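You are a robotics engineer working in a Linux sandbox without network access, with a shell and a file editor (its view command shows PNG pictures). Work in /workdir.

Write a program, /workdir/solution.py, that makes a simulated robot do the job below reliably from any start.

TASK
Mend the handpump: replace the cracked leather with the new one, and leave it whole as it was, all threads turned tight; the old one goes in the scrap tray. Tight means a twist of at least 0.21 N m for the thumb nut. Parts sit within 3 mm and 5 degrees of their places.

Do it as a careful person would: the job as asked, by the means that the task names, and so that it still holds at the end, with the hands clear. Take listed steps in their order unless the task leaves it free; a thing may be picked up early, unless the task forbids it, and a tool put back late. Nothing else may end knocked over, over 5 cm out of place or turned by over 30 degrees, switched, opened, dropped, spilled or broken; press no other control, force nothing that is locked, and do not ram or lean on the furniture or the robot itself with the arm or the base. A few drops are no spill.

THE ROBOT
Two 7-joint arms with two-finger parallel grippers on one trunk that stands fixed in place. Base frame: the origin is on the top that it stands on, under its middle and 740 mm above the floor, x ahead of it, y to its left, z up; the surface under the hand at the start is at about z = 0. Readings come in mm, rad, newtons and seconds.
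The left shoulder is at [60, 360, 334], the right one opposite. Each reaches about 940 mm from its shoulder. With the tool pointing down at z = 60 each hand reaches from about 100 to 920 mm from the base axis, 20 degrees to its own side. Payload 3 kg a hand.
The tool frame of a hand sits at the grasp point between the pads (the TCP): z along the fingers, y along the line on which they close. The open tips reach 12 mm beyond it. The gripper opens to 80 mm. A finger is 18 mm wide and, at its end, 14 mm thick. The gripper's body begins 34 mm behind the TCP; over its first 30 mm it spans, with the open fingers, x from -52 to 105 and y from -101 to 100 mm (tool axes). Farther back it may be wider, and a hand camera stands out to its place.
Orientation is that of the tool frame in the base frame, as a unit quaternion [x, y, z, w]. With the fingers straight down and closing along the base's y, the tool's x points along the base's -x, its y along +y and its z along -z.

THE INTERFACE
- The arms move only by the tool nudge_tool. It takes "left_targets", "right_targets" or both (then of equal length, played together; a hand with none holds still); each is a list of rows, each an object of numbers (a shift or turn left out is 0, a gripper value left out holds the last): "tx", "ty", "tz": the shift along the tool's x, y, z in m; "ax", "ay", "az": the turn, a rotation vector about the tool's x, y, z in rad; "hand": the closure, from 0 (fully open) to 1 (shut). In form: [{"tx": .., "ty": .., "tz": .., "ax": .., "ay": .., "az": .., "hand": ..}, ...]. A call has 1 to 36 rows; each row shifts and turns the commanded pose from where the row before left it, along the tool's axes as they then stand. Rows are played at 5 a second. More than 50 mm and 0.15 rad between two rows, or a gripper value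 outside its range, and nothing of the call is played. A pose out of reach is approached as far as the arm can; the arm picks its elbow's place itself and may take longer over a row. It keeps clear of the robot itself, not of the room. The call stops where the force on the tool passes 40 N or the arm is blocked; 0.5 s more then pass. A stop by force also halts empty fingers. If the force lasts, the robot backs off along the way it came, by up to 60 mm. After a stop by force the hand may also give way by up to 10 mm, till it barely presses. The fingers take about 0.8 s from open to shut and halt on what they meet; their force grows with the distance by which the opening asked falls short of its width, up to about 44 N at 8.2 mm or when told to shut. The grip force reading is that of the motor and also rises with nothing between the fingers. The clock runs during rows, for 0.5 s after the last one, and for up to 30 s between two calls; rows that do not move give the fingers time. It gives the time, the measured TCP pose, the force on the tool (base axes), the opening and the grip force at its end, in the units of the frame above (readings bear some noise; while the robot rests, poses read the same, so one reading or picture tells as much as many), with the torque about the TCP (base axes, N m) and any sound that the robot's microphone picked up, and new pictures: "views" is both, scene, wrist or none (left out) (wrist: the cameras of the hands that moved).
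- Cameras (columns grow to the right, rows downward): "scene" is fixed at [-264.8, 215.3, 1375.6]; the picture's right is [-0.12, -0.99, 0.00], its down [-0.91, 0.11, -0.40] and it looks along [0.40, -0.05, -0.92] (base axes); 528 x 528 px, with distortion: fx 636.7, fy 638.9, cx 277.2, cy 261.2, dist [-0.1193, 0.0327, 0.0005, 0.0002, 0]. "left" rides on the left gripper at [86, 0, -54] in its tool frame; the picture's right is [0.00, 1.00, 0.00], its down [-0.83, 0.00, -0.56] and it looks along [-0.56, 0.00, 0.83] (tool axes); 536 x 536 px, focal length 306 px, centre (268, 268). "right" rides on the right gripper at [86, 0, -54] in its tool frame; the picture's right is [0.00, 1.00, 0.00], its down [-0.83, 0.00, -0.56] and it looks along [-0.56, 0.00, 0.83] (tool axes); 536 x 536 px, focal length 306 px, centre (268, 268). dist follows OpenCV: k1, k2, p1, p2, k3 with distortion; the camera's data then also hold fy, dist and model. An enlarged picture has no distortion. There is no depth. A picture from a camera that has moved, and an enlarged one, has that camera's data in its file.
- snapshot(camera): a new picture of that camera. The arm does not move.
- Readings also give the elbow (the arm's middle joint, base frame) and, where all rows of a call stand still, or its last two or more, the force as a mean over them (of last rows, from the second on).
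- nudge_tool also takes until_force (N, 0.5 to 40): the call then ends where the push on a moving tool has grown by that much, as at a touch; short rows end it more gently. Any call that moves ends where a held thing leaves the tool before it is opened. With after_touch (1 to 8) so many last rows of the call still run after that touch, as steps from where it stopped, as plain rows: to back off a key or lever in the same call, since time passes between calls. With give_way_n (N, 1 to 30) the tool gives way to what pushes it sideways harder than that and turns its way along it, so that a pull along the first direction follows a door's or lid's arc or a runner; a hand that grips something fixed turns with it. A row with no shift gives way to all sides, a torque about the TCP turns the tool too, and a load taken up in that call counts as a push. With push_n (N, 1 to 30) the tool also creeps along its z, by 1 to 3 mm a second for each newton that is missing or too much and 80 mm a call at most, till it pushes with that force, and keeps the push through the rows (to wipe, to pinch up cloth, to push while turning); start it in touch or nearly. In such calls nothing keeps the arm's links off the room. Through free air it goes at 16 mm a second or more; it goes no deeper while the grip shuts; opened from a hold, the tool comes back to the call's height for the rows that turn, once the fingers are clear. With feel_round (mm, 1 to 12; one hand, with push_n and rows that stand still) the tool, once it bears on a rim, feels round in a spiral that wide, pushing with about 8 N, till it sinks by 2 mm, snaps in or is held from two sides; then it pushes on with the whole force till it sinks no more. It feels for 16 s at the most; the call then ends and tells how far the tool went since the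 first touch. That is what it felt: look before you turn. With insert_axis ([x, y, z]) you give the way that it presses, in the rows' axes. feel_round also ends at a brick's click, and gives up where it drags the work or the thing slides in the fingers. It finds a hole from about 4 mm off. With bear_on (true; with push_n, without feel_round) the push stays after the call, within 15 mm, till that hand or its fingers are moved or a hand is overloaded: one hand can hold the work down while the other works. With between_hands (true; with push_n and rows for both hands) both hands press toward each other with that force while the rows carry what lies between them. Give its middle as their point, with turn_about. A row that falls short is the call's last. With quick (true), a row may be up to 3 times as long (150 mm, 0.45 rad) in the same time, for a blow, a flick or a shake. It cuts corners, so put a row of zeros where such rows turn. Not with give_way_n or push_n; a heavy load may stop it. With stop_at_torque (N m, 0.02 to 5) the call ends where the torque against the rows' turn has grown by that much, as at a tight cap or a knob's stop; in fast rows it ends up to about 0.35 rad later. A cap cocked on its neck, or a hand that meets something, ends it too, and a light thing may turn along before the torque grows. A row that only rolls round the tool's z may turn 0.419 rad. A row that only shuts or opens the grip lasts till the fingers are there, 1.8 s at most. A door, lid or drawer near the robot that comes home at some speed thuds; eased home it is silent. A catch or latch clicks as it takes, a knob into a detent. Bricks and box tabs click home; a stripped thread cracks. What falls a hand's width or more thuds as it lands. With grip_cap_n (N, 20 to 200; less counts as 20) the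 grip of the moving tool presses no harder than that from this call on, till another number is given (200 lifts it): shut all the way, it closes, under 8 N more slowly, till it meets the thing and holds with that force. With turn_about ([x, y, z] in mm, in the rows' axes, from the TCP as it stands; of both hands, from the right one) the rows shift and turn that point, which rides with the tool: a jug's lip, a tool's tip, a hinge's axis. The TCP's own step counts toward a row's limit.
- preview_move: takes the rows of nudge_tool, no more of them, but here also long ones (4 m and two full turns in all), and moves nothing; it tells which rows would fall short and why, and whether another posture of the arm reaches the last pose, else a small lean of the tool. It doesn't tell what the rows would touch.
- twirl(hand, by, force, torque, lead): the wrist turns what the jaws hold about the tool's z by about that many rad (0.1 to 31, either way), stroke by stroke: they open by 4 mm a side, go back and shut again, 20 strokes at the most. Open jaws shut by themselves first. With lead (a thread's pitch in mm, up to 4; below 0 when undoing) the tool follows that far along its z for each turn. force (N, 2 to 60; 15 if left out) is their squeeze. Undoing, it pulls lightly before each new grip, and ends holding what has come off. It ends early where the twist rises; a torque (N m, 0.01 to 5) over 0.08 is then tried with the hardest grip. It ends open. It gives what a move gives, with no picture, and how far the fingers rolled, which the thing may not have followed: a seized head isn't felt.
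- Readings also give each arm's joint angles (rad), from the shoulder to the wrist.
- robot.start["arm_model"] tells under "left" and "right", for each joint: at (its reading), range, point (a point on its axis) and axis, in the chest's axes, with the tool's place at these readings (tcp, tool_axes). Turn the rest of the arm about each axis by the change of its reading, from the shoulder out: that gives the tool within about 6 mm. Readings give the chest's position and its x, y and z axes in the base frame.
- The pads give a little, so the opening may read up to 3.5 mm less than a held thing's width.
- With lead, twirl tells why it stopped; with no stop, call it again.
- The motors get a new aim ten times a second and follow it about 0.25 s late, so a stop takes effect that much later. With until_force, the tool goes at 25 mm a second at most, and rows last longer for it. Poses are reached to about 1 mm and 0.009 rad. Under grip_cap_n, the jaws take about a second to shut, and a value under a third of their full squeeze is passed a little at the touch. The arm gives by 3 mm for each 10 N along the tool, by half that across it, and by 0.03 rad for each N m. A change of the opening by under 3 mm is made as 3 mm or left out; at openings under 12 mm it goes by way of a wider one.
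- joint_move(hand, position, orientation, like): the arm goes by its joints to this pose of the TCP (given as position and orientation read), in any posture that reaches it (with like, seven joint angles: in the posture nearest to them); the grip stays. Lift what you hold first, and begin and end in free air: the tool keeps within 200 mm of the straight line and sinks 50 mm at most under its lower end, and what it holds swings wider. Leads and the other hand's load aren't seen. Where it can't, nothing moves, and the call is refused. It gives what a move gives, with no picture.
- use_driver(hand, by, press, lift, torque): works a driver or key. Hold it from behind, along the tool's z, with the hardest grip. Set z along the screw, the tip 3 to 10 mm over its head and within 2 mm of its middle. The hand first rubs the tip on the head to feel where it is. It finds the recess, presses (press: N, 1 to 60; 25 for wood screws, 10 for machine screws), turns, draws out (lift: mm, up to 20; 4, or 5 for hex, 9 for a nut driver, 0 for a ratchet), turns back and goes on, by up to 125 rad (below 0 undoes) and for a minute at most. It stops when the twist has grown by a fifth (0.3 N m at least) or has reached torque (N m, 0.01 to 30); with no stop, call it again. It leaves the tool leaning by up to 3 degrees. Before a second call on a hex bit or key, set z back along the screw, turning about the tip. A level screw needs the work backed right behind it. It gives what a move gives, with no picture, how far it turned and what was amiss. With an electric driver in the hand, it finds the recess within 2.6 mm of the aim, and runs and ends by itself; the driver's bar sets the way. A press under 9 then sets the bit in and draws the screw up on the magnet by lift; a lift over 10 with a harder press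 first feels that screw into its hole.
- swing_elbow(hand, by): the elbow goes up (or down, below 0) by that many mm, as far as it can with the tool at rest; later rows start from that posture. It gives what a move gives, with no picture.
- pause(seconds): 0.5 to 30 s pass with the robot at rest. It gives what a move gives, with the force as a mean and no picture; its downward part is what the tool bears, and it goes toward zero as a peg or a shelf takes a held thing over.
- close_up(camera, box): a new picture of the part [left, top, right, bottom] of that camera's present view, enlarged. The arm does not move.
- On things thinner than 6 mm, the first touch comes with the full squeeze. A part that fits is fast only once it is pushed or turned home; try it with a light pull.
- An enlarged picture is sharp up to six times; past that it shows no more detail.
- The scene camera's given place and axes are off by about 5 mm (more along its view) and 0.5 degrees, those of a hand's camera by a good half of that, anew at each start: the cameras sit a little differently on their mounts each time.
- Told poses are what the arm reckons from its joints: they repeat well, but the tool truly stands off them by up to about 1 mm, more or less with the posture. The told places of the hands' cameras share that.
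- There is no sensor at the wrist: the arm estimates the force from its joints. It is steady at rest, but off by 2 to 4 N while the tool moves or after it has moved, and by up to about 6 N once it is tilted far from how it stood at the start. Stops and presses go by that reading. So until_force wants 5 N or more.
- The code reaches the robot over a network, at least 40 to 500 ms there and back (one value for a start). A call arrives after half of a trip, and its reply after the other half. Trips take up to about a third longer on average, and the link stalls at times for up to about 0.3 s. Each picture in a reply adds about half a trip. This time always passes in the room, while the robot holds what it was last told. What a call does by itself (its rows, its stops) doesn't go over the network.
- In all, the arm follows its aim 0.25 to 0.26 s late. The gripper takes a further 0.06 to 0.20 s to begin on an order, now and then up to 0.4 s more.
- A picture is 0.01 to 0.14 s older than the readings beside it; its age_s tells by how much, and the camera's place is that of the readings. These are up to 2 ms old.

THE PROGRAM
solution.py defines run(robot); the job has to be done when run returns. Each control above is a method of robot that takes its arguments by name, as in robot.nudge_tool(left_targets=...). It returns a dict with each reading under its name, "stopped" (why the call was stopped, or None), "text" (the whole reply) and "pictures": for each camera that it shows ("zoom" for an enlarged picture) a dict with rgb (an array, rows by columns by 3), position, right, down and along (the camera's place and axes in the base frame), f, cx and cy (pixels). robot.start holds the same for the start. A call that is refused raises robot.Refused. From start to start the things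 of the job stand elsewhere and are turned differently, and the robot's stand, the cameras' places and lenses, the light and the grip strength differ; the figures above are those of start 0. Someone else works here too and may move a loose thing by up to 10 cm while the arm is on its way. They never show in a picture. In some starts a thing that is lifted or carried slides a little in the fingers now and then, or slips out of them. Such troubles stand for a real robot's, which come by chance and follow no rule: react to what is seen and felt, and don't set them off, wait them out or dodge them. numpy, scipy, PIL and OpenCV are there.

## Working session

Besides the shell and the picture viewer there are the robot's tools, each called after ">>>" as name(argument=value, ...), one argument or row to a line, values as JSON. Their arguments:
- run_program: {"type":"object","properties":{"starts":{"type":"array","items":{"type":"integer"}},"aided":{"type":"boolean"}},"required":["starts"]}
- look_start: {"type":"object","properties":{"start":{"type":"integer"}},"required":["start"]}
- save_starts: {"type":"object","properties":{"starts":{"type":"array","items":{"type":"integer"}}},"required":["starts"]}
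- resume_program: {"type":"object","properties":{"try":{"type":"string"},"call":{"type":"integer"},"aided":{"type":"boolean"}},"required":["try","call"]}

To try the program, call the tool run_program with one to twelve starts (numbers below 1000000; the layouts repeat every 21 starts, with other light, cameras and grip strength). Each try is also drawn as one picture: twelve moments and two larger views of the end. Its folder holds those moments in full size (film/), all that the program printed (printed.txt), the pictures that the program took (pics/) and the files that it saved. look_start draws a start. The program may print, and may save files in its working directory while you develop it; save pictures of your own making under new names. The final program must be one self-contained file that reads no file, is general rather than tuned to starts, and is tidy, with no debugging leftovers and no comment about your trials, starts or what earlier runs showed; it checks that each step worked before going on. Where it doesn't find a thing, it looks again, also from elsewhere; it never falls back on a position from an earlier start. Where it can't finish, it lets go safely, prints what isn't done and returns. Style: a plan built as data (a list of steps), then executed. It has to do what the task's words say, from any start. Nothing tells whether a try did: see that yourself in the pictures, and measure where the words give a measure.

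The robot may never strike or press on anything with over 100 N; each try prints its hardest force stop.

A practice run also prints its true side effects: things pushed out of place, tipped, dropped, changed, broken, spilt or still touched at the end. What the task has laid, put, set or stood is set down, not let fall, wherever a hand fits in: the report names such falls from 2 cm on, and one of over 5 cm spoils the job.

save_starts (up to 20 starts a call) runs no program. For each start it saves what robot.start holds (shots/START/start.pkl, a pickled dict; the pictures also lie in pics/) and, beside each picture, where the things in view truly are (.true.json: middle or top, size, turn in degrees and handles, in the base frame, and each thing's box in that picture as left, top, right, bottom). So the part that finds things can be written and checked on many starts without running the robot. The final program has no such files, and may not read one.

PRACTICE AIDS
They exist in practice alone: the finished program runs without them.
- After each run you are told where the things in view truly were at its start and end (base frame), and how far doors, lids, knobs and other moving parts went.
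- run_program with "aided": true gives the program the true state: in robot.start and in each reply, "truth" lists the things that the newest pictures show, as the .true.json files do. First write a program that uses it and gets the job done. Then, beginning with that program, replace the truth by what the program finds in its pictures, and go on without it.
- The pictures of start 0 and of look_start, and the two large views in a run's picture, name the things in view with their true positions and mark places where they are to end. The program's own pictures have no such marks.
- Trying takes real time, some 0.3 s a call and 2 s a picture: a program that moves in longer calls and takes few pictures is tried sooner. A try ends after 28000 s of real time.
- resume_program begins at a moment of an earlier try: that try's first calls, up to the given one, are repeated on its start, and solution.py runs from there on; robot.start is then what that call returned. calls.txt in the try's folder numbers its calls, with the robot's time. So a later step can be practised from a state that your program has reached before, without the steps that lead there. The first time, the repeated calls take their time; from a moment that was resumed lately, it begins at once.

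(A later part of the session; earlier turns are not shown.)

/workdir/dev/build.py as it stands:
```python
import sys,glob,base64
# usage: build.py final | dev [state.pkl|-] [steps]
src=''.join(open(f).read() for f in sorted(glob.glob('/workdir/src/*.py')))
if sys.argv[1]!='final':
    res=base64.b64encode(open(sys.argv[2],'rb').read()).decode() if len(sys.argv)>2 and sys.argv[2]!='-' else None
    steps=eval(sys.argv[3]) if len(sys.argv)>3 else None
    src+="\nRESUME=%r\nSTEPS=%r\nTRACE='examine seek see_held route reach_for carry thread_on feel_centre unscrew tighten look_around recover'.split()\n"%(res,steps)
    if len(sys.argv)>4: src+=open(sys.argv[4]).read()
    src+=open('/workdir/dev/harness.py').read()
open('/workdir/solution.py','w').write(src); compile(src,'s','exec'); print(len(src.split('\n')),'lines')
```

```bash
cd /workdir && python3 dev/build.py dev && cat dev/rep.py dev/vis.py dev/t5.py
```

```text
1430 lines
exec(open('/workdir/dev/vis.py').read())
for f in ('e_arms','f_routes','g_job'): exec(compile(open(f'/workdir/src/{f}.py').read(),f,'exec'))
def looks(run): return {d['n']:d for d in pickle.load(open(f'{run}/looks.pkl','rb'))}
def rview(run,n):
    d=looks(run)[n]; p=load(sorted(glob.glob(f'{run}/pics/{n:03d}_*.png'))[0]); v=View(p,d['error'],placed(d['pose'],hand_solids(d['width']))); v.rgb=p['rgb']; v.d=d; return v
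def P(T): return '(%.1f %.1f %.1f y%.1f t%.1f)' % (*T[:3, 3], yaw_of(T), tilt_of(T))
def others(at,*but): return MAST+[s for n,T in at.items() if n not in but for s in placed(T,THINGS[n][0].solids)]
import sys,pickle,glob,time; sys.path.insert(0,'/workdir/dev')
for f in sorted(glob.glob('/workdir/src/[a-d]_*.py')): exec(compile(open(f).read(),f,'exec'))
from pio import load
from ortho import truth
np.set_printoptions(precision=2,suppress=True,linewidth=200)
def layout(i):
    th=truth(i); x,y,_=th['brass pump']['centre']; x-=11
    extra={1:(185,143,-94),9:(289,223,-69),19:(228,203,-57)}
    f=lambda t:level(*t['centre'][:2],0,t['yaw'])
    tray=f(th['scrap tray']) if 'scrap tray' in th else level(*extra[i%21][:2],0,extra[i%21][2])
    return dict(base=level(x,y,0,-90),tray=tray,new=f(th['new leather']),leaflet=f(th['pump leaflet']))
def mount(i,side):
    s=pickle.load(open(f'/workdir/shots/{i}/start.pkl','rb'))
    T=pose(s[side+'_position'],Rotation.from_quat(s[side+'_orientation']).as_matrix()); v=View(s['pictures'][side])
    f=fit([v],Kind(finger_edges(80)),T,[9,9,9,0,0,0],[3,3,3,.3,.3,.3])
    return inverse(f.pose@inverse(T)@v.camera)@v.camera@np.eye(4) if 0 else inverse(v.camera)@T@inverse(f.pose)@v.camera, inverse(v.camera)@T
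def view(path,mt,w=80):
    p=load(path); v0=View(p); v=View(p,mt[0],placed(v0.camera@mt[1],hand_solids(w))); v.rgb=p['rgb']; return v
def draw(v,items,K=1.5):
    im=cv2.resize(v.rgb[...,::-1].copy(),None,fx=K,fy=K,interpolation=cv2.INTER_CUBIC)
    for kind,T,others in items:
        pr=Probe(v,kind,T,others)
        if not len(pr.rows): continue
        m,_,w=nearest_edges(pr,T,.4)
        for uv,ww in zip(v.project(apply(T,pr.rows[:,:3])),w): cv2.circle(im,tuple(int(a*16) for a in uv*K-.5),20,(0,255,0) if ww>0 else (255,0,255),-1,cv2.LINE_AA,4)
    return im
def sheet(ims,cols,path='/workdir/dev/v.jpg'):
    ims=ims+[0*ims[0]]*(-len(ims)%cols)
    cv2.imwrite(path,np.vstack([np.hstack(ims[i:i+cols]) for i in range(0,len(ims),cols)]))
def diff(A,B,period=360):
    return np.r_[(A[:3,3]-B[:3,3]),(yaw_of(A)-yaw_of(B)+period/2)%period-period/2]
exec(open('/workdir/dev/vis.py').read())
for f in ('e_arms','f_routes'): exec(compile(open(f'/workdir/src/{f}.py').read(),f,'exec'))
FIX=MAST+foot_solids(360)+foot_solids(-360)
rng=np.random.default_rng(0)
def things(at,*but): return [s for n,T in at.items() if n not in but for s in placed(T,THINGS[n][0].solids)]
def plan(ch,at,name,near,fars):
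    kind,hold=THINGS[name]; out=[]
    for side,oth in (('left','right'),('right','left')):
        sol=[BENCH]+WALLS+MAST+foot_solids(ch[oth].points[0,1])+placed(np.eye(4),ch[oth].solids(REST),15)+things(at,name)
        r0=Room(ch[side],sol,hold.opening,rng); r1=Room(ch[side],sol+placed(near,kind.solids),hold.opening,rng)
        tk=takings(r0,r1,hold,near); r=best_route(side,r0,tk,name,near,fars)
        if r: out.append((r,r1,len(tk)))
    return min(out,key=lambda r:r[0].cost) if out else (None,None,0)
for i in map(int,sys.argv[1:]):
    st=pickle.load(open(f'shots/{i}/start.pkl','rb')); ch={s:Chain(st,s) for s in SIDES}; Ly=layout(i); B=Ly['base']
    at={'base':B,'tray':Ly['tray'],'leaflet':Ly['leaflet'],'new leather':Ly['new']}
    for n in ('pump','cracked leather','right nut','left nut'): at[n]=B@SEATS[n]
    print('---',i,B[:2,3])
    for name,back in (('right nut',0),('left nut',0),('pump',0),('cracked leather',0),('new leather',1),('pump',1),('left nut',1),('right nut',1)):
        t=time.time(); near=B@SEATS[name]; kind=THINGS[name][0]
        if back: fars=[(at[name]@level(0,0,0,y),0) for y in (range(0,360,15) if kind is NUT else [0])]
        elif name=='cracked leather': fars=[(at['tray']@level(0,0,4,y),0) for y in (0,180)]
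        else: fars=free_spots(kind,FIX+things(at),near)
        r,room,n=plan(ch,at,name,near,fars)
        if r is None: print(name,back,'NO ROUTE'); continue
        t1=time.time()
        try: p=len(room.path(REST,(r.far if back else r.near).posture))
        except Trouble: p='NOPATH'
        print('%-8s'%name[:8],back,r.arm[0],'c%.1f'%r.cost,'n',n,'half',r.half,'az,lean',r.near.grip[3:],'far',r.far.grip[[0,1,3]].round(),'z',r.near.over[2],r.far.over[2],'path',p,'t %.1f %.1f'%(t1-t,time.time()-t1))
        at[name]=near if back else r.far.pose
```

>>> run_program(
  starts=[0,1,4,9],
  aided=true,
)

```text
start 0: the program ran to its end; ended at 414 s after 81 calls; force stops 0; side effects: rp nut1 is still touched; picture: runs/011_start0/film.png
truly, at the start (base frame, mm): new leather middle [138.0, -95.0, 11.0], turned 149.0 degrees; brass pump middle [197.0, 80.0, 156.0], turned -90.0 degrees; thumb nut middle [186.0, 142.0, 89.0], turned -90.0 degrees; thumb nut middle [186.0, 18.0, 89.0], turned -90.0 degrees; cracked leather middle [186.0, 80.0, 81.0], turned -90.0 degrees; scrap top [272.0, 355.0, 4.0], turned -116.0 degrees; pump leaflet middle [488.0, -112.0, 133.0], turned -85.0 degrees; scrap tray middle [272.0, 355.0, 16.0], turned -116.0 degrees
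truly, at the end (base frame, mm): new leather middle [138.0, -95.0, 11.0], turned 149.0 degrees; brass pump middle [197.0, 80.0, 156.0], turned -90.0 degrees; thumb nut middle [186.0, 142.0, 89.0], turned -90.0 degrees; thumb nut middle [186.0, 18.0, 100.0], turned -84.0 degrees; cracked leather middle [186.0, 80.0, 81.0], turned -90.0 degrees; scrap top [272.0, 355.0, 4.0], turned -116.0 degrees; pump leaflet middle [488.0, -112.0, 133.0], turned -85.0 degrees; scrap tray middle [272.0, 355.0, 16.0], turned -116.0 degrees
solution.py:236: RuntimeWarning: divide by zero encountered in scalar divide
  k = radius / np.linalg.norm(sight)
, in run
    _run(spy)
    ~~~~^^^^^
  File "solution.py", line 1316, in run
    step(job, *arguments)
    ~~~~^^^^^^^^^^^^^^^^^
  File "solution.py", line 1412, in g
    return step(job, *a)
  File "solution.py", line 1268, in take_off
    held = self.unscrew(arm, name, grip, route.half)
  File "solution.py", line 1371, in g
    r = f(self, *a, **k)
  File "solution.py", line 1221, in unscrew
    raise Trouble(f'the {name} does not come off')
<run_path>.Trouble: the right nut does not come off

start 1: the program ran to its end; ended at 461 s after 98 calls; force stops 0; side effects: rp nut1 is still touched; picture: runs/011_start1/film.png
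truly, at the start (base frame, mm): new leather middle [120.0, -231.0, 11.0], turned -6.0 degrees; brass pump middle [197.0, -70.0, 156.0], turned -90.0 degrees; thumb nut middle [186.0, -8.0, 89.0], turned -90.0 degrees; thumb nut middle [186.0, -132.0, 89.0], turned -90.0 degrees; cracked leather middle [186.0, -70.0, 81.0], turned -90.0 degrees; scrap top [185.0, 143.0, 4.0], turned -94.0 degrees; pump leaflet middle [518.0, -236.0, 133.0], turned -86.0 degrees
truly, at the end (base frame, mm): new leather middle [120.0, -231.0, 11.0], turned -6.0 degrees; brass pump middle [197.0, -70.0, 156.0], turned -90.0 degrees; thumb nut middle [186.0, -8.0, 89.0], turned -90.0 degrees; thumb nut middle [186.0, -132.0, 100.0], turned -41.0 degrees; cracked leather middle [186.0, -70.0, 81.0], turned -90.0 degrees; scrap top [185.0, 143.0, 4.0], turned -94.0 degrees; scrap tray middle [185.0, 143.0, 16.0], turned -94.0 degrees; pump leaflet middle [518.0, -236.0, 133.0], turned -86.0 degrees
solution.py:236: RuntimeWarning: divide by zero encountered in scalar divide
  k = radius / np.linalg.norm(sight)
, in run
    _run(spy)
    ~~~~^^^^^
  File "solution.py", line 1316, in run
    step(job, *arguments)
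    ~~~~^^^^^^^^^^^^^^^^^
  File "solution.py", line 1412, in g
    return step(job, *a)
  File "solution.py", line 1268, in take_off
    held = self.unscrew(arm, name, grip, route.half)
  File "solution.py", line 1371, in g
    r = f(self, *a, **k)
  File "solution.py", line 1221, in unscrew
    raise Trouble(f'the {name} does not come off')
<run_path>.Trouble: the right nut does not come off

start 4: the program ran to its end; ended at 394 s after 83 calls; force stops 0; side effects: rp nut1 is still touched; picture: runs/011_start4/film.png
truly, at the start (base frame, mm): new leather middle [255.0, -247.0, 11.0], turned -87.0 degrees; brass pump middle [197.0, 30.0, 156.0], turned -90.0 degrees; thumb nut middle [186.0, 92.0, 89.0], turned -90.0 degrees; thumb nut middle [186.0, -32.0, 89.0], turned -90.0 degrees; scrap top [360.0, 238.0, 4.0], turned -86.0 degrees; pump leaflet middle [475.0, -181.0, 133.0], turned -88.0 degrees; scrap tray middle [360.0, 238.0, 16.0], turned -86.0 degrees
truly, at the end (base frame, mm): new leather middle [255.0, -247.0, 11.0], turned -87.0 degrees; brass pump middle [197.0, 30.0, 156.0], turned -90.0 degrees; thumb nut middle [186.0, 92.0, 89.0], turned -90.0 degrees; thumb nut middle [186.0, -32.0, 100.0], turned -82.0 degrees; cracked leather middle [186.0, 30.0, 81.0], turned -90.0 degrees; scrap top [360.0, 238.0, 4.0], turned -86.0 degrees; pump leaflet middle [475.0, -181.0, 133.0], turned -88.0 degrees; scrap tray middle [360.0, 238.0, 16.0], turned -86.0 degrees
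solution.py:236: RuntimeWarning: divide by zero encountered in scalar divide
  k = radius / np.linalg.norm(sight)
, in run
    _run(spy)
    ~~~~^^^^^
  File "solution.py", line 1316, in run
    step(job, *arguments)
    ~~~~^^^^^^^^^^^^^^^^^
  File "solution.py", line 1412, in g
    return step(job, *a)
  File "solution.py", line 1268, in take_off
    held = self.unscrew(arm, name, grip, route.half)
  File "solution.py", line 1371, in g
    r = f(self, *a, **k)
  File "solution.py", line 1221, in unscrew
    raise Trouble(f'the {name} does not come off')
<run_path>.Trouble: the right nut does not come off

start 9: the program ran to its end; ended at 417 s after 84 calls; force stops 0; side effects: rp nut1 is still touched; picture: runs/011_start9/film.png
truly, at the start (base frame, mm): new leather middle [111.0, -164.0, 11.0], turned 61.0 degrees; brass pump middle [197.0, 30.0, 156.0], turned -90.0 degrees; thumb nut middle [186.0, 92.0, 89.0], turned -90.0 degrees; thumb nut middle [186.0, -32.0, 89.0], turned -90.0 degrees; scrap top [289.0, 223.0, 4.0], turned -69.0 degrees; pump leaflet middle [369.0, -321.0, 133.0], turned -102.0 degrees
truly, at the end (base frame, mm): new leather middle [111.0, -164.0, 11.0], turned 61.0 degrees; brass pump middle [197.0, 30.0, 156.0], turned -90.0 degrees; thumb nut middle [186.0, 92.0, 89.0], turned -90.0 degrees; thumb nut middle [186.0, -32.0, 100.0], turned -84.0 degrees; cracked leather middle [186.0, 30.0, 81.0], turned -90.0 degrees; scrap top [289.0, 223.0, 4.0], turned -69.0 degrees; scrap tray middle [289.0, 223.0, 16.0], turned -69.0 degrees; pump leaflet middle [369.0, -321.0, 133.0], turned -102.0 degrees
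solution.py:236: RuntimeWarning: divide by zero encountered in scalar divide
  k = radius / np.linalg.norm(sight)
, in run
    _run(spy)
    ~~~~^^^^^
  File "solution.py", line 1316, in run
    step(job, *arguments)
    ~~~~^^^^^^^^^^^^^^^^^
  File "solution.py", line 1412, in g
    return step(job, *a)
  File "solution.py", line 1268, in take_off
    held = self.unscrew(arm, name, grip, route.half)
  File "solution.py", line 1371, in g
    r = f(self, *a, **k)
  File "solution.py", line 1221, in unscrew
    raise Trouble(f'the {name} does not come off')
<run_path>.Trouble: the right nut does not come off
```

```bash
cd /workdir && cut -c1-260 runs/011_start0/log.txt | head -120
```

```text
=== step 0 () after call 0
#1 joint l t1.9 r0 [ 297.8   302.1   472.6  -179.57  -30.82] F[0.9 1.4 0.5] Tz0.11 w80.1 g0 
#2 joint r t3.9 r0 [ 463.7  -173.    377.8   178.62  -15.8 ] F[-1.6 -0.1  0.7] Tz0.14 w80.1 g0 
#3 joint r t5.8 r0 [ 297.6  -301.6   472.4   179.62  -30.88] F[-0.6  0.5  1.4] Tz0.02 w80.1 g0 
#4 nudge l t7.1 r2 [ 297.8   302.4   472.5  -179.54  -30.84] e[ 0.05  0.39 -0.39] lag0.28 F[1.1 1.4 0.6] Tz0.08 w80.1 g0 
#5 snaps l tNone new lea[138.0, -95.0, 11.0] y149.0 t0 brass p[197.0, 80.0, 156.0] y-90.0 t0 thumb n[186.0, 142.0, 89.0] y-90.0 t0 thumb n[186.0, 18.0, 89.0] y-90.0 t0 cracked[186.0, 80.0, 81.0] y-90.0 t0 
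      fit calibrate 1 (302.9 301.5 469.2 y170.6 t145.7) share 1.00 n 96 moved [-6.13  0.16  0.47] err [0.07 0.1  0.05 0.13 0.26 0.22]
#6 nudge r t9.0 r2 [ 297.7  -301.5   472.4   179.75  -30.96] e[ 0.02  0.16 -0.45] lag-0.05 F[-0.6  0.5  1.5] Tz0.02 w80.1 g0 
#7 snaps r tNone new lea[138.0, -95.0, 11.0] y149.0 t0 brass p[197.0, 80.0, 156.0] y-90.0 t0 thumb n[186.0, 142.0, 89.0] y-90.0 t0 thumb n[186.0, 18.0, 89.0] y-90.0 t0 cracked[186.0, 80.0, 81.0] y-90.0 t0 
      fit calibrate 1 (296.9 -303.0 479.9 y-170.2 t145.6) share 1.00 n 96 moved [ 4.42  1.   -6.21] err [0.06 0.11 0.04 0.13 0.25 0.21]
#8 snaps l tNone new lea[138.0, -95.0, 11.0] y149.0 t0 brass p[197.0, 80.0, 156.0] y-90.0 t0 thumb n[186.0, 142.0, 89.0] y-90.0 t0 thumb n[186.0, 18.0, 89.0] y-90.0 t0 cracked[186.0, 80.0, 81.0] y-90.0 t0 
#9 snaps r tNone new lea[138.0, -95.0, 11.0] y149.0 t0 brass p[197.0, 80.0, 156.0] y-90.0 t0 thumb n[186.0, 142.0, 89.0] y-90.0 t0 thumb n[186.0, 18.0, 89.0] y-90.0 t0 cracked[186.0, 80.0, 81.0] y-90.0 t0 
#10 close l tNone new lea[138.0, -95.0, 11.0] y149.0 t0 brass p[197.0, 80.0, 156.0] y-90.0 t0 thumb n[186.0, 142.0, 89.0] y-90.0 t0 thumb n[186.0, 18.0, 89.0] y-90.0 t0 cracked[186.0, 80.0, 81.0] y-90.0 t0 
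#11 close r tNone new lea[138.0, -95.0, 11.0] y149.0 t0 brass p[197.0, 80.0, 156.0] y-90.0 t0 thumb n[186.0, 142.0, 89.0] y-90.0 t0 thumb n[186.0, 18.0, 89.0] y-90.0 t0 cracked[186.0, 80.0, 81.0] y-90.0 t0 
   > examine . handpump (187.7 78.5 0.0 y-89.7 t0.0) -> (186.9 79.2 0.0 y-90.0 t0.0) share 0.75 n 178 [0.3s]
   > seek handpump . . -> True [5.7s]
#12 snaps l tNone new lea[138.0, -95.0, 11.0] y149.0 t0 brass p[197.0, 80.0, 156.0] y-90.0 t0 thumb n[186.0, 142.0, 89.0] y-90.0 t0 thumb n[186.0, 18.0, 89.0] y-90.0 t0 cracked[186.0, 80.0, 81.0] y-90.0 t0 
#13 snaps r tNone new lea[138.0, -95.0, 11.0] y149.0 t0 brass p[197.0, 80.0, 156.0] y-90.0 t0 thumb n[186.0, 142.0, 89.0] y-90.0 t0 thumb n[186.0, 18.0, 89.0] y-90.0 t0 cracked[186.0, 80.0, 81.0] y-90.0 t0 
#14 snaps l tNone new lea[138.0, -95.0, 11.0] y149.0 t0 brass p[197.0, 80.0, 156.0] y-90.0 t0 thumb n[186.0, 142.0, 89.0] y-90.0 t0 thumb n[186.0, 18.0, 89.0] y-90.0 t0 cracked[186.0, 80.0, 81.0] y-90.0 t0 
#15 snaps r tNone new lea[138.0, -95.0, 11.0] y149.0 t0 brass p[197.0, 80.0, 156.0] y-90.0 t0 thumb n[186.0, 142.0, 89.0] y-90.0 t0 thumb n[186.0, 18.0, 89.0] y-90.0 t0 cracked[186.0, 80.0, 81.0] y-90.0 t0 
#16 close l tNone new lea[138.0, -95.0, 11.0] y149.0 t0 brass p[197.0, 80.0, 156.0] y-90.0 t0 thumb n[186.0, 142.0, 89.0] y-90.0 t0 thumb n[186.0, 18.0, 89.0] y-90.0 t0 cracked[186.0, 80.0, 81.0] y-90.0 t0 
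#17 close r tNone new lea[138.0, -95.0, 11.0] y149.0 t0 brass p[197.0, 80.0, 156.0] y-90.0 t0 thumb n[186.0, 142.0, 89.0] y-90.0 t0 thumb n[186.0, 18.0, 89.0] y-90.0 t0 cracked[186.0, 80.0, 81.0] y-90.0 t0 
   > examine . tray (275.3 355.8 -0.0 y64.2 t0.0) -> (272.8 354.7 -0.0 y64.4 t0.0) share 1.00 n 62 [0.2s]
   > seek tray . . -> True [2.5s]
#18 close l tNone new lea[138.0, -95.0, 11.0] y149.0 t0 brass p[197.0, 80.0, 156.0] y-90.0 t0 thumb n[186.0, 142.0, 89.0] y-90.0 t0 thumb n[186.0, 18.0, 89.0] y-90.0 t0 cracked[186.0, 80.0, 81.0] y-90.0 t0 
#19 close r tNone new lea[138.0, -95.0, 11.0] y149.0 t0 brass p[197.0, 80.0, 156.0] y-90.0 t0 thumb n[186.0, 142.0, 89.0] y-90.0 t0 thumb n[186.0, 18.0, 89.0] y-90.0 t0 cracked[186.0, 80.0, 81.0] y-90.0 t0 
   > examine . new leather (136.4 -93.9 -0.0 y149.3 t0.0) -> (136.0 -93.8 -0.0 y149.3 t0.0) share 0.87 n 86 [0.2s]
   > seek new leather . . -> True [3.1s]
#20 close l tNone new lea[138.0, -95.0, 11.0] y149.0 t0 brass p[197.0, 80.0, 156.0] y-90.0 t0 thumb n[186.0, 142.0, 89.0] y-90.0 t0 thumb n[186.0, 18.0, 89.0] y-90.0 t0 cracked[186.0, 80.0, 81.0] y-90.0 t0 
#21 close r tNone new lea[138.0, -95.0, 11.0] y149.0 t0 brass p[197.0, 80.0, 156.0] y-90.0 t0 thumb n[186.0, 142.0, 89.0] y-90.0 t0 thumb n[186.0, 18.0, 89.0] y-90.0 t0 cracked[186.0, 80.0, 81.0] y-90.0 t0 
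   > examine . leaflet (488.6 -111.4 0.0 y-84.7 t0.0) -> (488.9 -111.3 0.0 y-84.7 t0.0) share 0.80 n 107 [0.3s]
   > seek leaflet . . -> True [4.9s]
#22 snaps l tNone new lea[138.0, -95.0, 11.0] y149.0 t0 brass p[197.0, 80.0, 156.0] y-90.0 t0 thumb n[186.0, 142.0, 89.0] y-90.0 t0 thumb n[186.0, 18.0, 89.0] y-90.0 t0 cracked[186.0, 80.0, 81.0] y-90.0 t0 
#23 snaps r tNone new lea[138.0, -95.0, 11.0] y149.0 t0 brass p[197.0, 80.0, 156.0] y-90.0 t0 thumb n[186.0, 142.0, 89.0] y-90.0 t0 thumb n[186.0, 18.0, 89.0] y-90.0 t0 cracked[186.0, 80.0, 81.0] y-90.0 t0 
=== step 1 ('right nut', 'bench') after call 23
   > route right nut (188.0 16.7 79.0 y-89.8 t0.0) . -> Route left c5.6 half 45 near [188.    16.69  96.5  -74.77  25.  ] far [270.  -90.   17.5 -75.   25. ] [2.7s]
#24 nudge l t40.3 r1 [ 297.8   302.5   472.5  -179.89  -30.92] e[ 0.05  0.49 -0.39] lag-0.09 F[1.2 1.1 1.3] Tz0.10 w39.9 g0 
#25 joint l t42.8 r0 [332.   197.9  394.5  106.94 -15.22] F[0.9 1.7 0.4] Tz0.11 w39.9 g0 
#26 joint l t45.1 r0 [300.1   75.7  305.8   24.27   9.12] F[0.6 0.1 0.7] Tz0.10 w39.9 g0 
#27 joint l t47.4 r0 [189.7  -27.5  209.5  -58.67  28.68] F[-0.1  1.7  0.9] Tz-0.04 w39.9 g0 
#28 joint l t49.0 r0 [196.3  -12.2  160.2  -74.71  24.96] F[ 1.1 -1.3  0.3] Tz-0.05 w39.9 g0 
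#29 close l tNone new lea[138.0, -95.0, 11.0] y149.0 t0 brass p[197.0, 80.0, 156.0] y-90.0 t0 thumb n[186.0, 142.0, 89.0] y-90.0 t0 thumb n[186.0, 18.0, 89.0] y-90.0 t0 cracked[186.0, 80.0, 81.0] y-90.0 t0 scrap t[272.0, 355.0, 16.0] y-116.0 t0 
   > examine . right nut (188.0 16.7 79.0 y-89.8 t0.0) -> (184.8 18.4 79.0 y-89.8 t0.0) share 0.71 n 27 [0.0s]
#30 nudge l t50.6 r1 [190.6   -4.   146.3  -74.71  24.96] e[-0.27  0.06 -0.04] lag0.06 F[ 0.1 -2.2  1.5] Tz0.00 w39.9 g0 
#31 nudge l t53.7 r11 [184.9   18.    96.6  -74.71  24.96] e[ 0.14 -0.36  0.1 ] lag0.06 F[-0.5 -1.5  2.5] Tz0.00 w39.9 g0 
   > reach_for left right nut . -> [184.76  18.36  96.5  -74.77  25.  ] (7.1 0.1 16.1 y16.5 t155.0) [0.2s]
#32 nudge l t57.2 r10 [184.3   18.7   96.1  -29.96  24.92] e[-0.46  0.34 -0.4 ] lag-0.19 F[ 1.1  0.9 -0.2] Tz0.05 w27.0 g44 
#33 nudge l t62.0 r16 [ 185.9    17.6    96.1  -119.77   24.99] e[ 1.14 -0.76 -0.4 ] lag-0.00 F[ 3.  -2.2  1.8] Tz-0.19 w26.7 g45 
   > feel_centre left right nut [184.76  18.36  96.5  -74.77  25.  ] 45.0 -> [185.98  17.73  96.5  -74.77  25.  ] [0.0s]
#34 nudge l t66.1 r16 [186.3   17.7   96.4  -29.56  25.21] e[ 0.32 -0.03 -3.41] lag0.21 F[ 4.7 -3.1 -9. ] Tz0.00 w26.4 g44 
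#35 nudge l t73.4 r29 [186.2   17.7   96.5  -29.6   25.02] e[ 0.22 -0.03 -3.62] lag0.17 F[  2.9  -3.7 -10. ] Tz-0.08 w27.0 g44 
#36 nudge l t80.9 r29 [186.3   17.7   96.5  -29.27  25.03] e[ 0.32 -0.03 -3.93] lag0.49 F[ 6.5 -2.3 -8.2] Tz0.09 w26.4 g44 
#37 nudge l t88.7 r29 [186.    17.9   96.4  -29.43  25.19] e[ 0.02  0.17 -4.35] lag0.34 F[  4.5  -2.  -11.4] Tz-0.03 w27.0 g44 
#38 nudge l t96.4 r29 [186.3   17.5   96.6  -29.38  25.14] e[ 0.32 -0.23 -4.46] lag0.39 F[ 2.6 -2.2 -8. ] Tz0.05 w26.7 g44 
#39 nudge l t104.0 r29 [186.2   17.8   96.6  -29.38  25.14] e[ 0.22  0.07 -4.77] lag0.39 F[  3.8  -2.4 -10.4] Tz-0.01 w27.0 g43 
#40 nudge l t111.5 r29 [186.1   17.6   96.5  -29.48  25.14] e[ 0.12 -0.13 -5.18] lag0.28 F[  4.2  -3.5 -10.1] Tz0.00 w27.0 g44 
#41 nudge l t118.8 r29 [186.3   18.    96.8  -29.62  25.25] e[ 0.32  0.27 -5.2 ] lag0.15 F[ 4.  -2.2 -9.5] Tz-0.09 w27.3 g44 
#42 nudge l t126.2 r29 [186.6   17.5   96.6  -29.29  24.82] e[ 0.62 -0.23 -5.71] lag0.48 F[ 3.6 -4.8 -9.8] Tz-0.17 w27.0 g44 
#43 nudge l t133.5 r29 [186.3   17.8   96.6  -29.54  25.07] e[ 0.32  0.07 -6.02] lag0.22 F[  3.6  -3.4 -11.3] Tz-0.02 w27.9 g44 
#44 nudge l t140.7 r29 [186.4   17.7   96.8  -29.56  24.86] e[ 0.42 -0.03 -6.13] lag0.21 F[ 3.6 -3.3 -9.2] Tz-0.05 w27.0 g44 
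#45 nudge l t148.2 r29 [186.4   17.7   96.5  -29.4   25.16] e[ 0.42 -0.03 -6.75] lag0.36 F[ 4.5 -2.4 -9.9] Tz0.15 w27.9 g44 
#46 nudge l t155.6 r29 [186.1   17.9   96.6  -29.41  25.05] e[ 0.12  0.17 -6.96] lag0.35 F[ 2.5 -2.3 -9. ] Tz-0.09 w27.0 g44 
#47 nudge l t163.1 r29 [186.5   17.7   96.8  -29.3   25.16] e[ 0.52 -0.03 -7.07] lag0.47 F[  3.9  -4.3 -10.4] Tz-0.11 w27.9 g44 
#48 nudge l t170.5 r29 [186.7   17.5   97.   -29.3   25.16] e[ 0.72 -0.23 -7.18] lag0.47 F[ 2.1 -2.2 -5.5] Tz-0.06 w26.7 g44 
#49 nudge l t177.8 r29 [186.3   17.8   96.6  -29.3   25.06] e[ 0.32  0.07 -7.9 ] lag0.46 F[  4.2  -1.  -12.6] Tz0.01 w27.9 g43 
#50 nudge l t185.1 r29 [186.6   17.6   96.9  -29.54  25.07] e[ 0.62 -0.13 -7.91] lag0.22 F[  2.9  -4.  -10. ] Tz-0.17 w26.7 g44 
#51 nudge l t192.6 r29 [186.3   17.8   96.8  -29.41  25.05] e[ 0.32  0.07 -8.32] lag0.35 F[ 4.5 -3.3 -9.4] Tz-0.11 w27.9 g44 
#52 nudge l t199.8 r29 [186.5   17.6   96.6  -29.5   24.91] e[ 0.52 -0.13 -8.83] lag0.26 F[  3.7  -4.6 -10.6] Tz0.00 w26.7 g44 
#53 nudge l t207.7 r29 [186.5   17.6   96.6  -29.4   25.16] e[ 0.52 -0.13 -9.15] lag0.36 F[  3.7  -3.7 -11. ] Tz0.01 w27.9 g44 
#54 nudge l t215.1 r29 [186.3   17.7   96.6  -29.5   24.91] e[ 0.32 -0.03 -9.46] lag0.26 F[  3.1  -5.  -10.7] Tz-0.14 w26.7 g43 
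#55 nudge l t222.3 r29 [186.3   17.7   96.7  -29.39  25.02] e[ 0.32 -0.03 -9.67] lag0.38 F[  2.5  -2.8 -10.5] Tz-0.01 w27.9 g44 
#56 nudge l t229.7 r29 [186.2   17.8   96.8  -29.39  25.02] e[ 0.22  0.07 -9.88] lag0.38 F[  3.2  -2.2 -10.1] Tz-0.02 w26.7 g44 
#57 nudge l t237.0 r29 [186.1   17.3   99.   -29.74  25.03] e[ 0.12 -0.43 -8.  ] lag0.03 F[ 2.1  0.6 -1.5] Tz0.10 w27.9 g44 
#58 nudge l t244.7 r29 [186.4   17.4   99.2  -29.57  24.99] e[ 0.42 -0.33 -7.8 ] lag0.19 F[ 1.4 -2.3 -0.3] Tz-0.18 w26.7 g44 
#59 nudge l t251.9 r29 [186.2   17.4   99.3  -29.82  24.9 ] e[ 0.22 -0.33 -7.7 ] lag-0.05 F[ 1.  -1.4 -0.6] Tz-0.08 w27.9 g44 
#60 nudge l t259.4 r29 [186.2   17.6  100.   -29.78  25.19] e[ 0.22 -0.13 -7.  ] lag-0.02 F[ 0.7  1.  -0.1] Tz-0.11 w26.7 g44 
#61 nudge l t266.7 r29 [186.    17.6   99.5  -29.59  25.13] e[ 0.02 -0.13 -7.5 ] lag0.17 F[-0.5  0.2 -1.5] Tz0.00 w27.9 g44 
#62 nudge l t274.3 r29 [186.1   17.3   99.7  -29.9   24.97] e[ 0.12 -0.43 -7.3 ] lag-0.14 F[0.2 0.1 0.3] Tz-0.08 w26.7 g45 
#63 nudge l t281.8 r29 [186.4   17.9   99.5  -29.93  24.89] e[ 0.42  0.17 -7.5 ] lag-0.17 F[-0.6 -0.9  1.4] Tz-0.05 w27.9 g44 
#64 nudge l t289.2 r29 [185.9   17.5   99.6  -29.56  24.86] e[-0.08 -0.23 -7.4 ] lag0.21 F[ 1.2 -0.6  0.5] Tz0.02 w26.7 g44 
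#65 nudge l t296.5 r29 [186.1   17.6   99.4  -29.81  25.11] e[ 0.12 -0.13 -7.6 ] lag-0.05 F[ 1.6 -1.2 -0.4] Tz0.07 w27.9 g44 
#66 nudge l t303.9 r29 [185.9   17.4   99.3  -29.93  25.  ] e[-0.08 -0.33 -7.7 ] lag-0.16 F[ 1.  -0.4 -0.6] Tz-0.05 w26.7 g44 
#67 nudge l t311.2 r29 [186.1   17.5   99.9  -29.93  25.  ] e[ 0.12 -0.23 -7.1 ] lag-0.16 F[ 2.8 -0.5 -1.8] Tz0.11 w27.9 g44 
#68 nudge l t318.6 r29 [186.1   17.7   99.6  -29.81  25.11] e[ 0.12 -0.03 -7.4 ] lag-0.05 F[ 1.4 -1.4  1.3] Tz-0.02 w26.7 g44 
#69 nudge l t325.9 r29 [186.    17.5   99.8  -29.57  24.99] e[ 0.02 -0.23 -7.2 ] lag0.19 F[ 0.8 -1.2  0.3] Tz-0.01 w27.9 g44 
#70 nudge l t333.1 r29 [185.9   17.6   99.7  -29.74  25.03] e[-0.08 -0.13 -7.3 ] lag0.03 F[-0.6  0.3  1.3] Tz0.00 w26.7 g44 
#71 nudge l t340.4 r29 [186.    17.5   99.   -29.89  25.18] e[ 0.02 -0.23 -8.  ] lag-0.12 F[ 0.1 -1.3 -1.1] Tz-0.17 w27.9 g44 
#72 nudge l t347.9 r29 [186.    17.5   99.3  -29.74  25.03] e[ 0.02 -0.23 -7.7 ] lag0.03 F[ 0.2 -1.  -1.3] Tz0.03 w26.7 g44 
#73 nudge l t355.1 r29 [186.1   17.6   99.6  -29.9   24.97] e[ 0.12 -0.13 -7.4 ] lag-0.14 F[ 1.7  1.6 -0.6] Tz0.07 w27.9 g44 
#74 nudge l t362.3 r29 [186.2   17.8   99.4  -29.71  24.91] e[ 0.22  0.07 -7.6 ] lag0.05 F[-2.   0.3  1. ] Tz-0.10 w26.7 g44 
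#75 nudge l t369.6 r29 [186.3   17.4   99.2  -29.81  25.01] e[ 0.32 -0.33 -7.8 ] lag-0.05 F[ 0.4 -0.2  1.8] Tz0.10 w27.9 g44 
#76 nudge l t377.2 r29 [186.    17.6   99.4  -29.84  25.14] e[ 0.02 -0.13 -7.6 ] lag-0.07 F[ 0.2 -1.1 -0.4] Tz0.08 w26.7 g44 
#77 nudge l t384.5 r29 [186.4   17.8   99.8  -29.68  24.99] e[ 0.42  0.07 -7.2 ] lag0.08 F[ 1.7 -0.8  0.3] Tz-0.02 w27.9 g45 
#78 nudge l t391.8 r29 [186.5   17.8   99.2  -29.7   25.12] e[ 0.52  0.07 -7.8 ] lag0.07 F[ 0.7 -0.6 -0.3] Tz0.15 w26.7 g44 
#79 nudge l t399.5 r29 [186.5   17.6   99.5  -29.79  25.08] e[ 0.52 -0.13 -7.5 ] lag-0.02 F[ 0.8 -2.1 -1.1] Tz-0.06 w27.9 g44 
#80 nudge l t406.8 r29 [186.3   17.8   99.4  -29.75  24.81] e[ 0.32  0.07 -7.6 ] lag0.02 F[ 1.1 -1.5 -1.4] Tz0.06 w26.7 g44 
#81 nudge l t414.0 r29 [186.5   17.8   99.5  -29.73  25.15] e[ 0.52  0.07 -7.5 ] lag0.04 F[ 0.2 -1.4 -1. ] Tz0.02 w27.9 g44 
   !! unscrew left right nut [184.76  18.36  96.5  -74.77  25.  ] 45.0 -> the right nut does not come off
Traceback (most recent call last):
  File "solution.py", line 1427, in run
    _run(spy)
    ~~~~^^^^^
  File "solution.py", line 1316, in run
    step(job, *arguments)
    ~~~~^^^^^^^^^^^^^^^^^
  File "solution.py", line 1412, in g
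    return step(job, *a)
  File "solution.py", line 1268, in take_off
    held = self.unscrew(arm, name, grip, route.half)
  File "solution.py", line 1371, in g
    r = f(self, *a, **k)
  File "solution.py", line 1221, in unscrew
    raise Trouble(f'the {name} does not come off')
<run_path>.Trouble: the right nut does not come off
```

```bash
cd /workdir && ls runs/011_start0 runs/011_start0/pics | head -60; sed -n 34,36p runs/011_start0/calls.txt | cut -c1-1500; cat dev/exp3.py; cat dev/lib0.py
```

```text
runs/011_start0:
calls.txt
film
film.png
log.txt
looks.pkl
pics
printed.txt
solution.py
state_0_0.pkl
state_1_23.pkl

runs/011_start0/pics:
000_left.json
000_left.png
000_right.json
000_right.png
000_scene.json
000_scene.png
006_left.json
006_left.png
008_right.json
008_right.png
009_left.json
009_left.png
010_right.json
010_right.png
011_zoom.json
011_zoom.png
013_zoom.json
013_zoom.png
014_left.json
014_left.png
015_right.json
015_right.png
016_left.json
016_left.png
017_right.json
017_right.png
018_zoom.json
018_zoom.png
020_zoom.json
020_zoom.png
021_zoom.json
021_zoom.png
022_zoom.json
022_zoom.png
023_zoom.json
023_zoom.png
025_zoom.json
025_zoom.png
026_left.json
026_left.png
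027_right.json
027_right.png
035_zoom.json
035_zoom.png
34 66.1 s nudge_tool
35 73.4 s nudge_tool
36 80.9 s nudge_tool
def run(robot):
    R=Arm(robot,'right')
    n=np.array([186.,18,96.5])
    a0,a1,t=262,312,30
    R.go([([400,0,380],frame(200)),(n+[0,-60,280],frame(270),40)],tag=None)
    R.go([(n+[0,-30,60],frame(a0,t))],views='wrist'); print(R.g('joint angles'))
    R.go([(n,frame(a0,t))],step=10,until_force=8,views='wrist')
    for i in range(45):
        R.go([(None,None,0)],tag='shut' if i<3 else None)
        if i<2:
            for a in np.linspace(a0,a1,6)[1:]: R.go([(None,frame(a,t))],turn=0.05,tag='turn')
        else:
            R.go([(None,frame(a,t)) for a in np.linspace(a0,a1,8)[1:]],tag='turn')
        z0=R.mp[2]
        r=R.go([(R.p+[0,0,3],None),(None,None),(None,None)],tag=None,views='wrist' if i%4==0 else 'none')
        print(i,'pull dz %.1f'%(R.mp[2]-z0),R.g('wrist_force'),R.g('joint angles'),[(x['centre'],x['yaw'],x['tilt']) for x in r.get('truth',[]) if x['name']=='thumb nut' and x['centre'][1]<50])
        if R.mp[2]-z0>2.2 and R.g('wrist_force')[2]>-4:
            R.go([(R.p+[0,0,8],None)],step=2,until_force=8,tag='lift')
            if not R.last['stopped']: break
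        n[2]=z0
        R.go([(n,None),(None,None,40)]+[(None,frame(a,t)) for a in np.linspace(a1,a0,8)[1:]],tag=None)
    R.go([(R.p+[0,0,20],None)],step=4,until_force=8,tag='lift',views='both')
    print(R.last['truth'])
    robot.close_up(camera='right',box=[168,280,368,480])
import numpy as np, cv2, pickle
from scipy.spatial.transform import Rotation as Rot
np.set_printoptions(precision=2,suppress=True,linewidth=200)
def frame(az,tilt=0):
    """tool x points to azimuth az (deg); wrist leans toward az by tilt"""
    return (Rot.from_euler('z',az,degrees=True)*Rot.from_euler('y',tilt,degrees=True)).as_matrix()@np.diag([1.,-1,-1])
class Arm:
    def __init__(s,robot,side):
        s.r=robot; s.side=side; s.last=robot.start; s.sync()
    def sync(s):
        s.p=s.mp.copy(); s.R=s.mR.copy()
    @property
    def mp(s): return np.array(s.last[s.side+'_position'],float)
    @property
    def mR(s): return Rot.from_quat(s.last[s.side+'_orientation']).as_matrix()
    def g(s,k): return np.array(s.last[s.side+'_'+k])
    def rows(s,way,step=40,turn=0.14):
        p,R=s.p,s.R; out=[]
        for w in way:
            p1=p if w[0] is None else np.array(w[0],float); R1=R if w[1] is None else w[1]
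            rv=Rot.from_matrix(R.T@R1).as_rotvec()
            n=max(1,int(np.ceil(max(np.linalg.norm(p1-p)/step,np.linalg.norm(rv)/turn)-1e-6)))
            for i in range(n):
                Ri=R@Rot.from_rotvec(rv*i/n).as_matrix(); t=Ri.T@(p1-p)/n/1000
                row=dict(zip(['tx','ty','tz','ax','ay','az'],map(float,[*t,*(rv/n)])))
                if len(w)>2 and w[2] is not None: row['hand']=float(np.clip(1-w[2]/80,0,1))
                out.append(row)
            p,R=p1,R1
        return out,p,R
    def go(s,way,step=40,turn=0.14,tag='',**kw):
        rows,p,R=s.rows(way,step,turn)
        for i in range(0,len(rows),36):
            s.last=s.r.nudge_tool(**{s.side+'_targets':rows[i:i+36]},**kw)
            if s.last['stopped']: break
        s.p,s.R=p,R
        if tag is not None: s.show(tag)
        if s.last['stopped']: s.sync()
        return s.last
    def show(s,tag=''):
        extra=[l for l in s.last['text'].split('\n') if not l.startswith(('left_','right_','chest','time'))]
        print(tag,s.side[0],'t',s.last['time'],'p',s.mp,'err',s.mp-s.p,'rerr',np.degrees(Rot.from_matrix(s.mR@s.R.T).as_rotvec()),'az %.1f'%np.degrees(np.arctan2(s.mR[0,1],-s.mR[1,1])),'F',s.g('wrist_force'),'T',s.g('wrist_torque'),'w',s.g('gripper_width'),s.g('grasp_force'),(s.last['stopped'] or '')[:75],[e for e in extra if not e.startswith(('stopped','left joints','right joints'))])
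```

```bash
cd /workdir && cat > dev/exp7.py <<'EOF'
def run(robot):
    def show(tag,r): print(tag,r['time'],r['left_position'],r['left_wrist_force'],r['left_gripper_width'],[l[:150] for l in r['text'].split('\n') if not l.startswith(('left','right','chest','time'))])
    show('start',robot.nudge_tool(left_targets=[{'tz':0.0}]*3))
    for v in (0.00003,0.00003,0.00003,0.00007,0.00007,0.00013,0.00013,-0.00027):
        show('30 x %g'%v,robot.nudge_tool(left_targets=[{'tz':v}]*30+[{}]*3))
    for i in range(4):
        show('turn+',robot.nudge_tool(left_targets=[{'tz':0.00003,'az':.05}]*15+[{'tz':0.00003,'az':-.05}]*15+[{}]*3))
    for i in range(4):
        show('grip',robot.nudge_tool(left_targets=[{'hand':.5},{'tz':0.0005},{'hand':.8},{'tz':0.0005},{},{}]))
EOF
cp dev/exp7.py solution.py
```

```text
(no output)
```

>>> run_program(
  starts=[0],
  aided=true,
)

```text
start 0: the program ran to its end; ended at 102 s after 17 calls; force stops 0; side effects: none; picture: runs/012_start0/film.png
truly, at the start (base frame, mm): new leather middle [138.0, -95.0, 11.0], turned 149.0 degrees; brass pump middle [197.0, 80.0, 156.0], turned -90.0 degrees; thumb nut middle [186.0, 142.0, 89.0], turned -90.0 degrees; thumb nut middle [186.0, 18.0, 89.0], turned -90.0 degrees; cracked leather middle [186.0, 80.0, 81.0], turned -90.0 degrees; scrap top [272.0, 355.0, 4.0], turned -116.0 degrees; pump leaflet middle [488.0, -112.0, 133.0], turned -85.0 degrees; scrap tray middle [272.0, 355.0, 16.0], turned -116.0 degrees
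truly, at the end (base frame, mm): new leather middle [138.0, -95.0, 11.0], turned 149.0 degrees; brass pump middle [197.0, 80.0, 156.0], turned -90.0 degrees; thumb nut middle [186.0, 142.0, 89.0], turned -90.0 degrees; thumb nut middle [186.0, 18.0, 89.0], turned -90.0 degrees; cracked leather middle [186.0, 80.0, 81.0], turned -90.0 degrees; scrap top [272.0, 355.0, 4.0], turned -116.0 degrees; pump leaflet middle [488.0, -112.0, 133.0], turned -85.0 degrees; scrap tray middle [272.0, 355.0, 16.0], turned -116.0 degrees
start 1.4 [387.7, 467.5, 417.7] [0.1, -0.1, 0.0] 80.1 []
30 x 3e-05 8.8 [387.7, 467.5, 417.7] [0.0, -0.1, 0.0] 80.1 []
30 x 3e-05 16.3 [387.7, 467.5, 417.7] [0.1, -0.1, 0.2] 80.1 []
30 x 3e-05 23.7 [387.7, 467.5, 417.7] [0.1, -0.1, 0.1] 80.1 []
30 x 7e-05 31.2 [387.7, 467.4, 414.5] [-0.4, 0.4, 0.6] 80.1 []
30 x 7e-05 38.7 [387.7, 467.2, 411.3] [-0.2, 1.7, 1.0] 80.1 []
30 x 0.00013 46.2 [388.1, 467.2, 408.6] [-1.1, 1.2, 0.5] 80.1 []
30 x 0.00013 53.6 [387.8, 467.1, 405.6] [-0.9, 1.3, 1.0] 80.1 []
30 x -0.00027 61.1 [387.7, 467.2, 414.6] [-0.5, 0.5, -1.9] 80.1 []
turn+ 68.6 [387.7, 467.5, 414.2] [-1.0, -0.2, -0.2] 80.1 []
turn+ 76.0 [387.7, 467.7, 414.3] [-1.1, 0.2, -0.5] 80.1 []
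turn+ 83.5 [388.0, 467.7, 414.1] [0.6, 2.2, 1.9] 80.1 []
turn+ 91.0 [388.1, 467.7, 414.3] [1.7, 1.1, -0.8] 80.1 []
grip 93.9 [388.2, 467.7, 413.3] [1.7, 1.1, 0.0] 15.9 []
grip 96.5 [388.1, 467.7, 412.4] [1.8, 1.0, 0.1] 15.9 []
grip 99.0 [388.1, 467.7, 412.4] [1.8, 1.1, 0.2] 15.9 []
grip 101.6 [388.2, 467.7, 411.1] [1.7, 1.5, 0.7] 15.9 []
```

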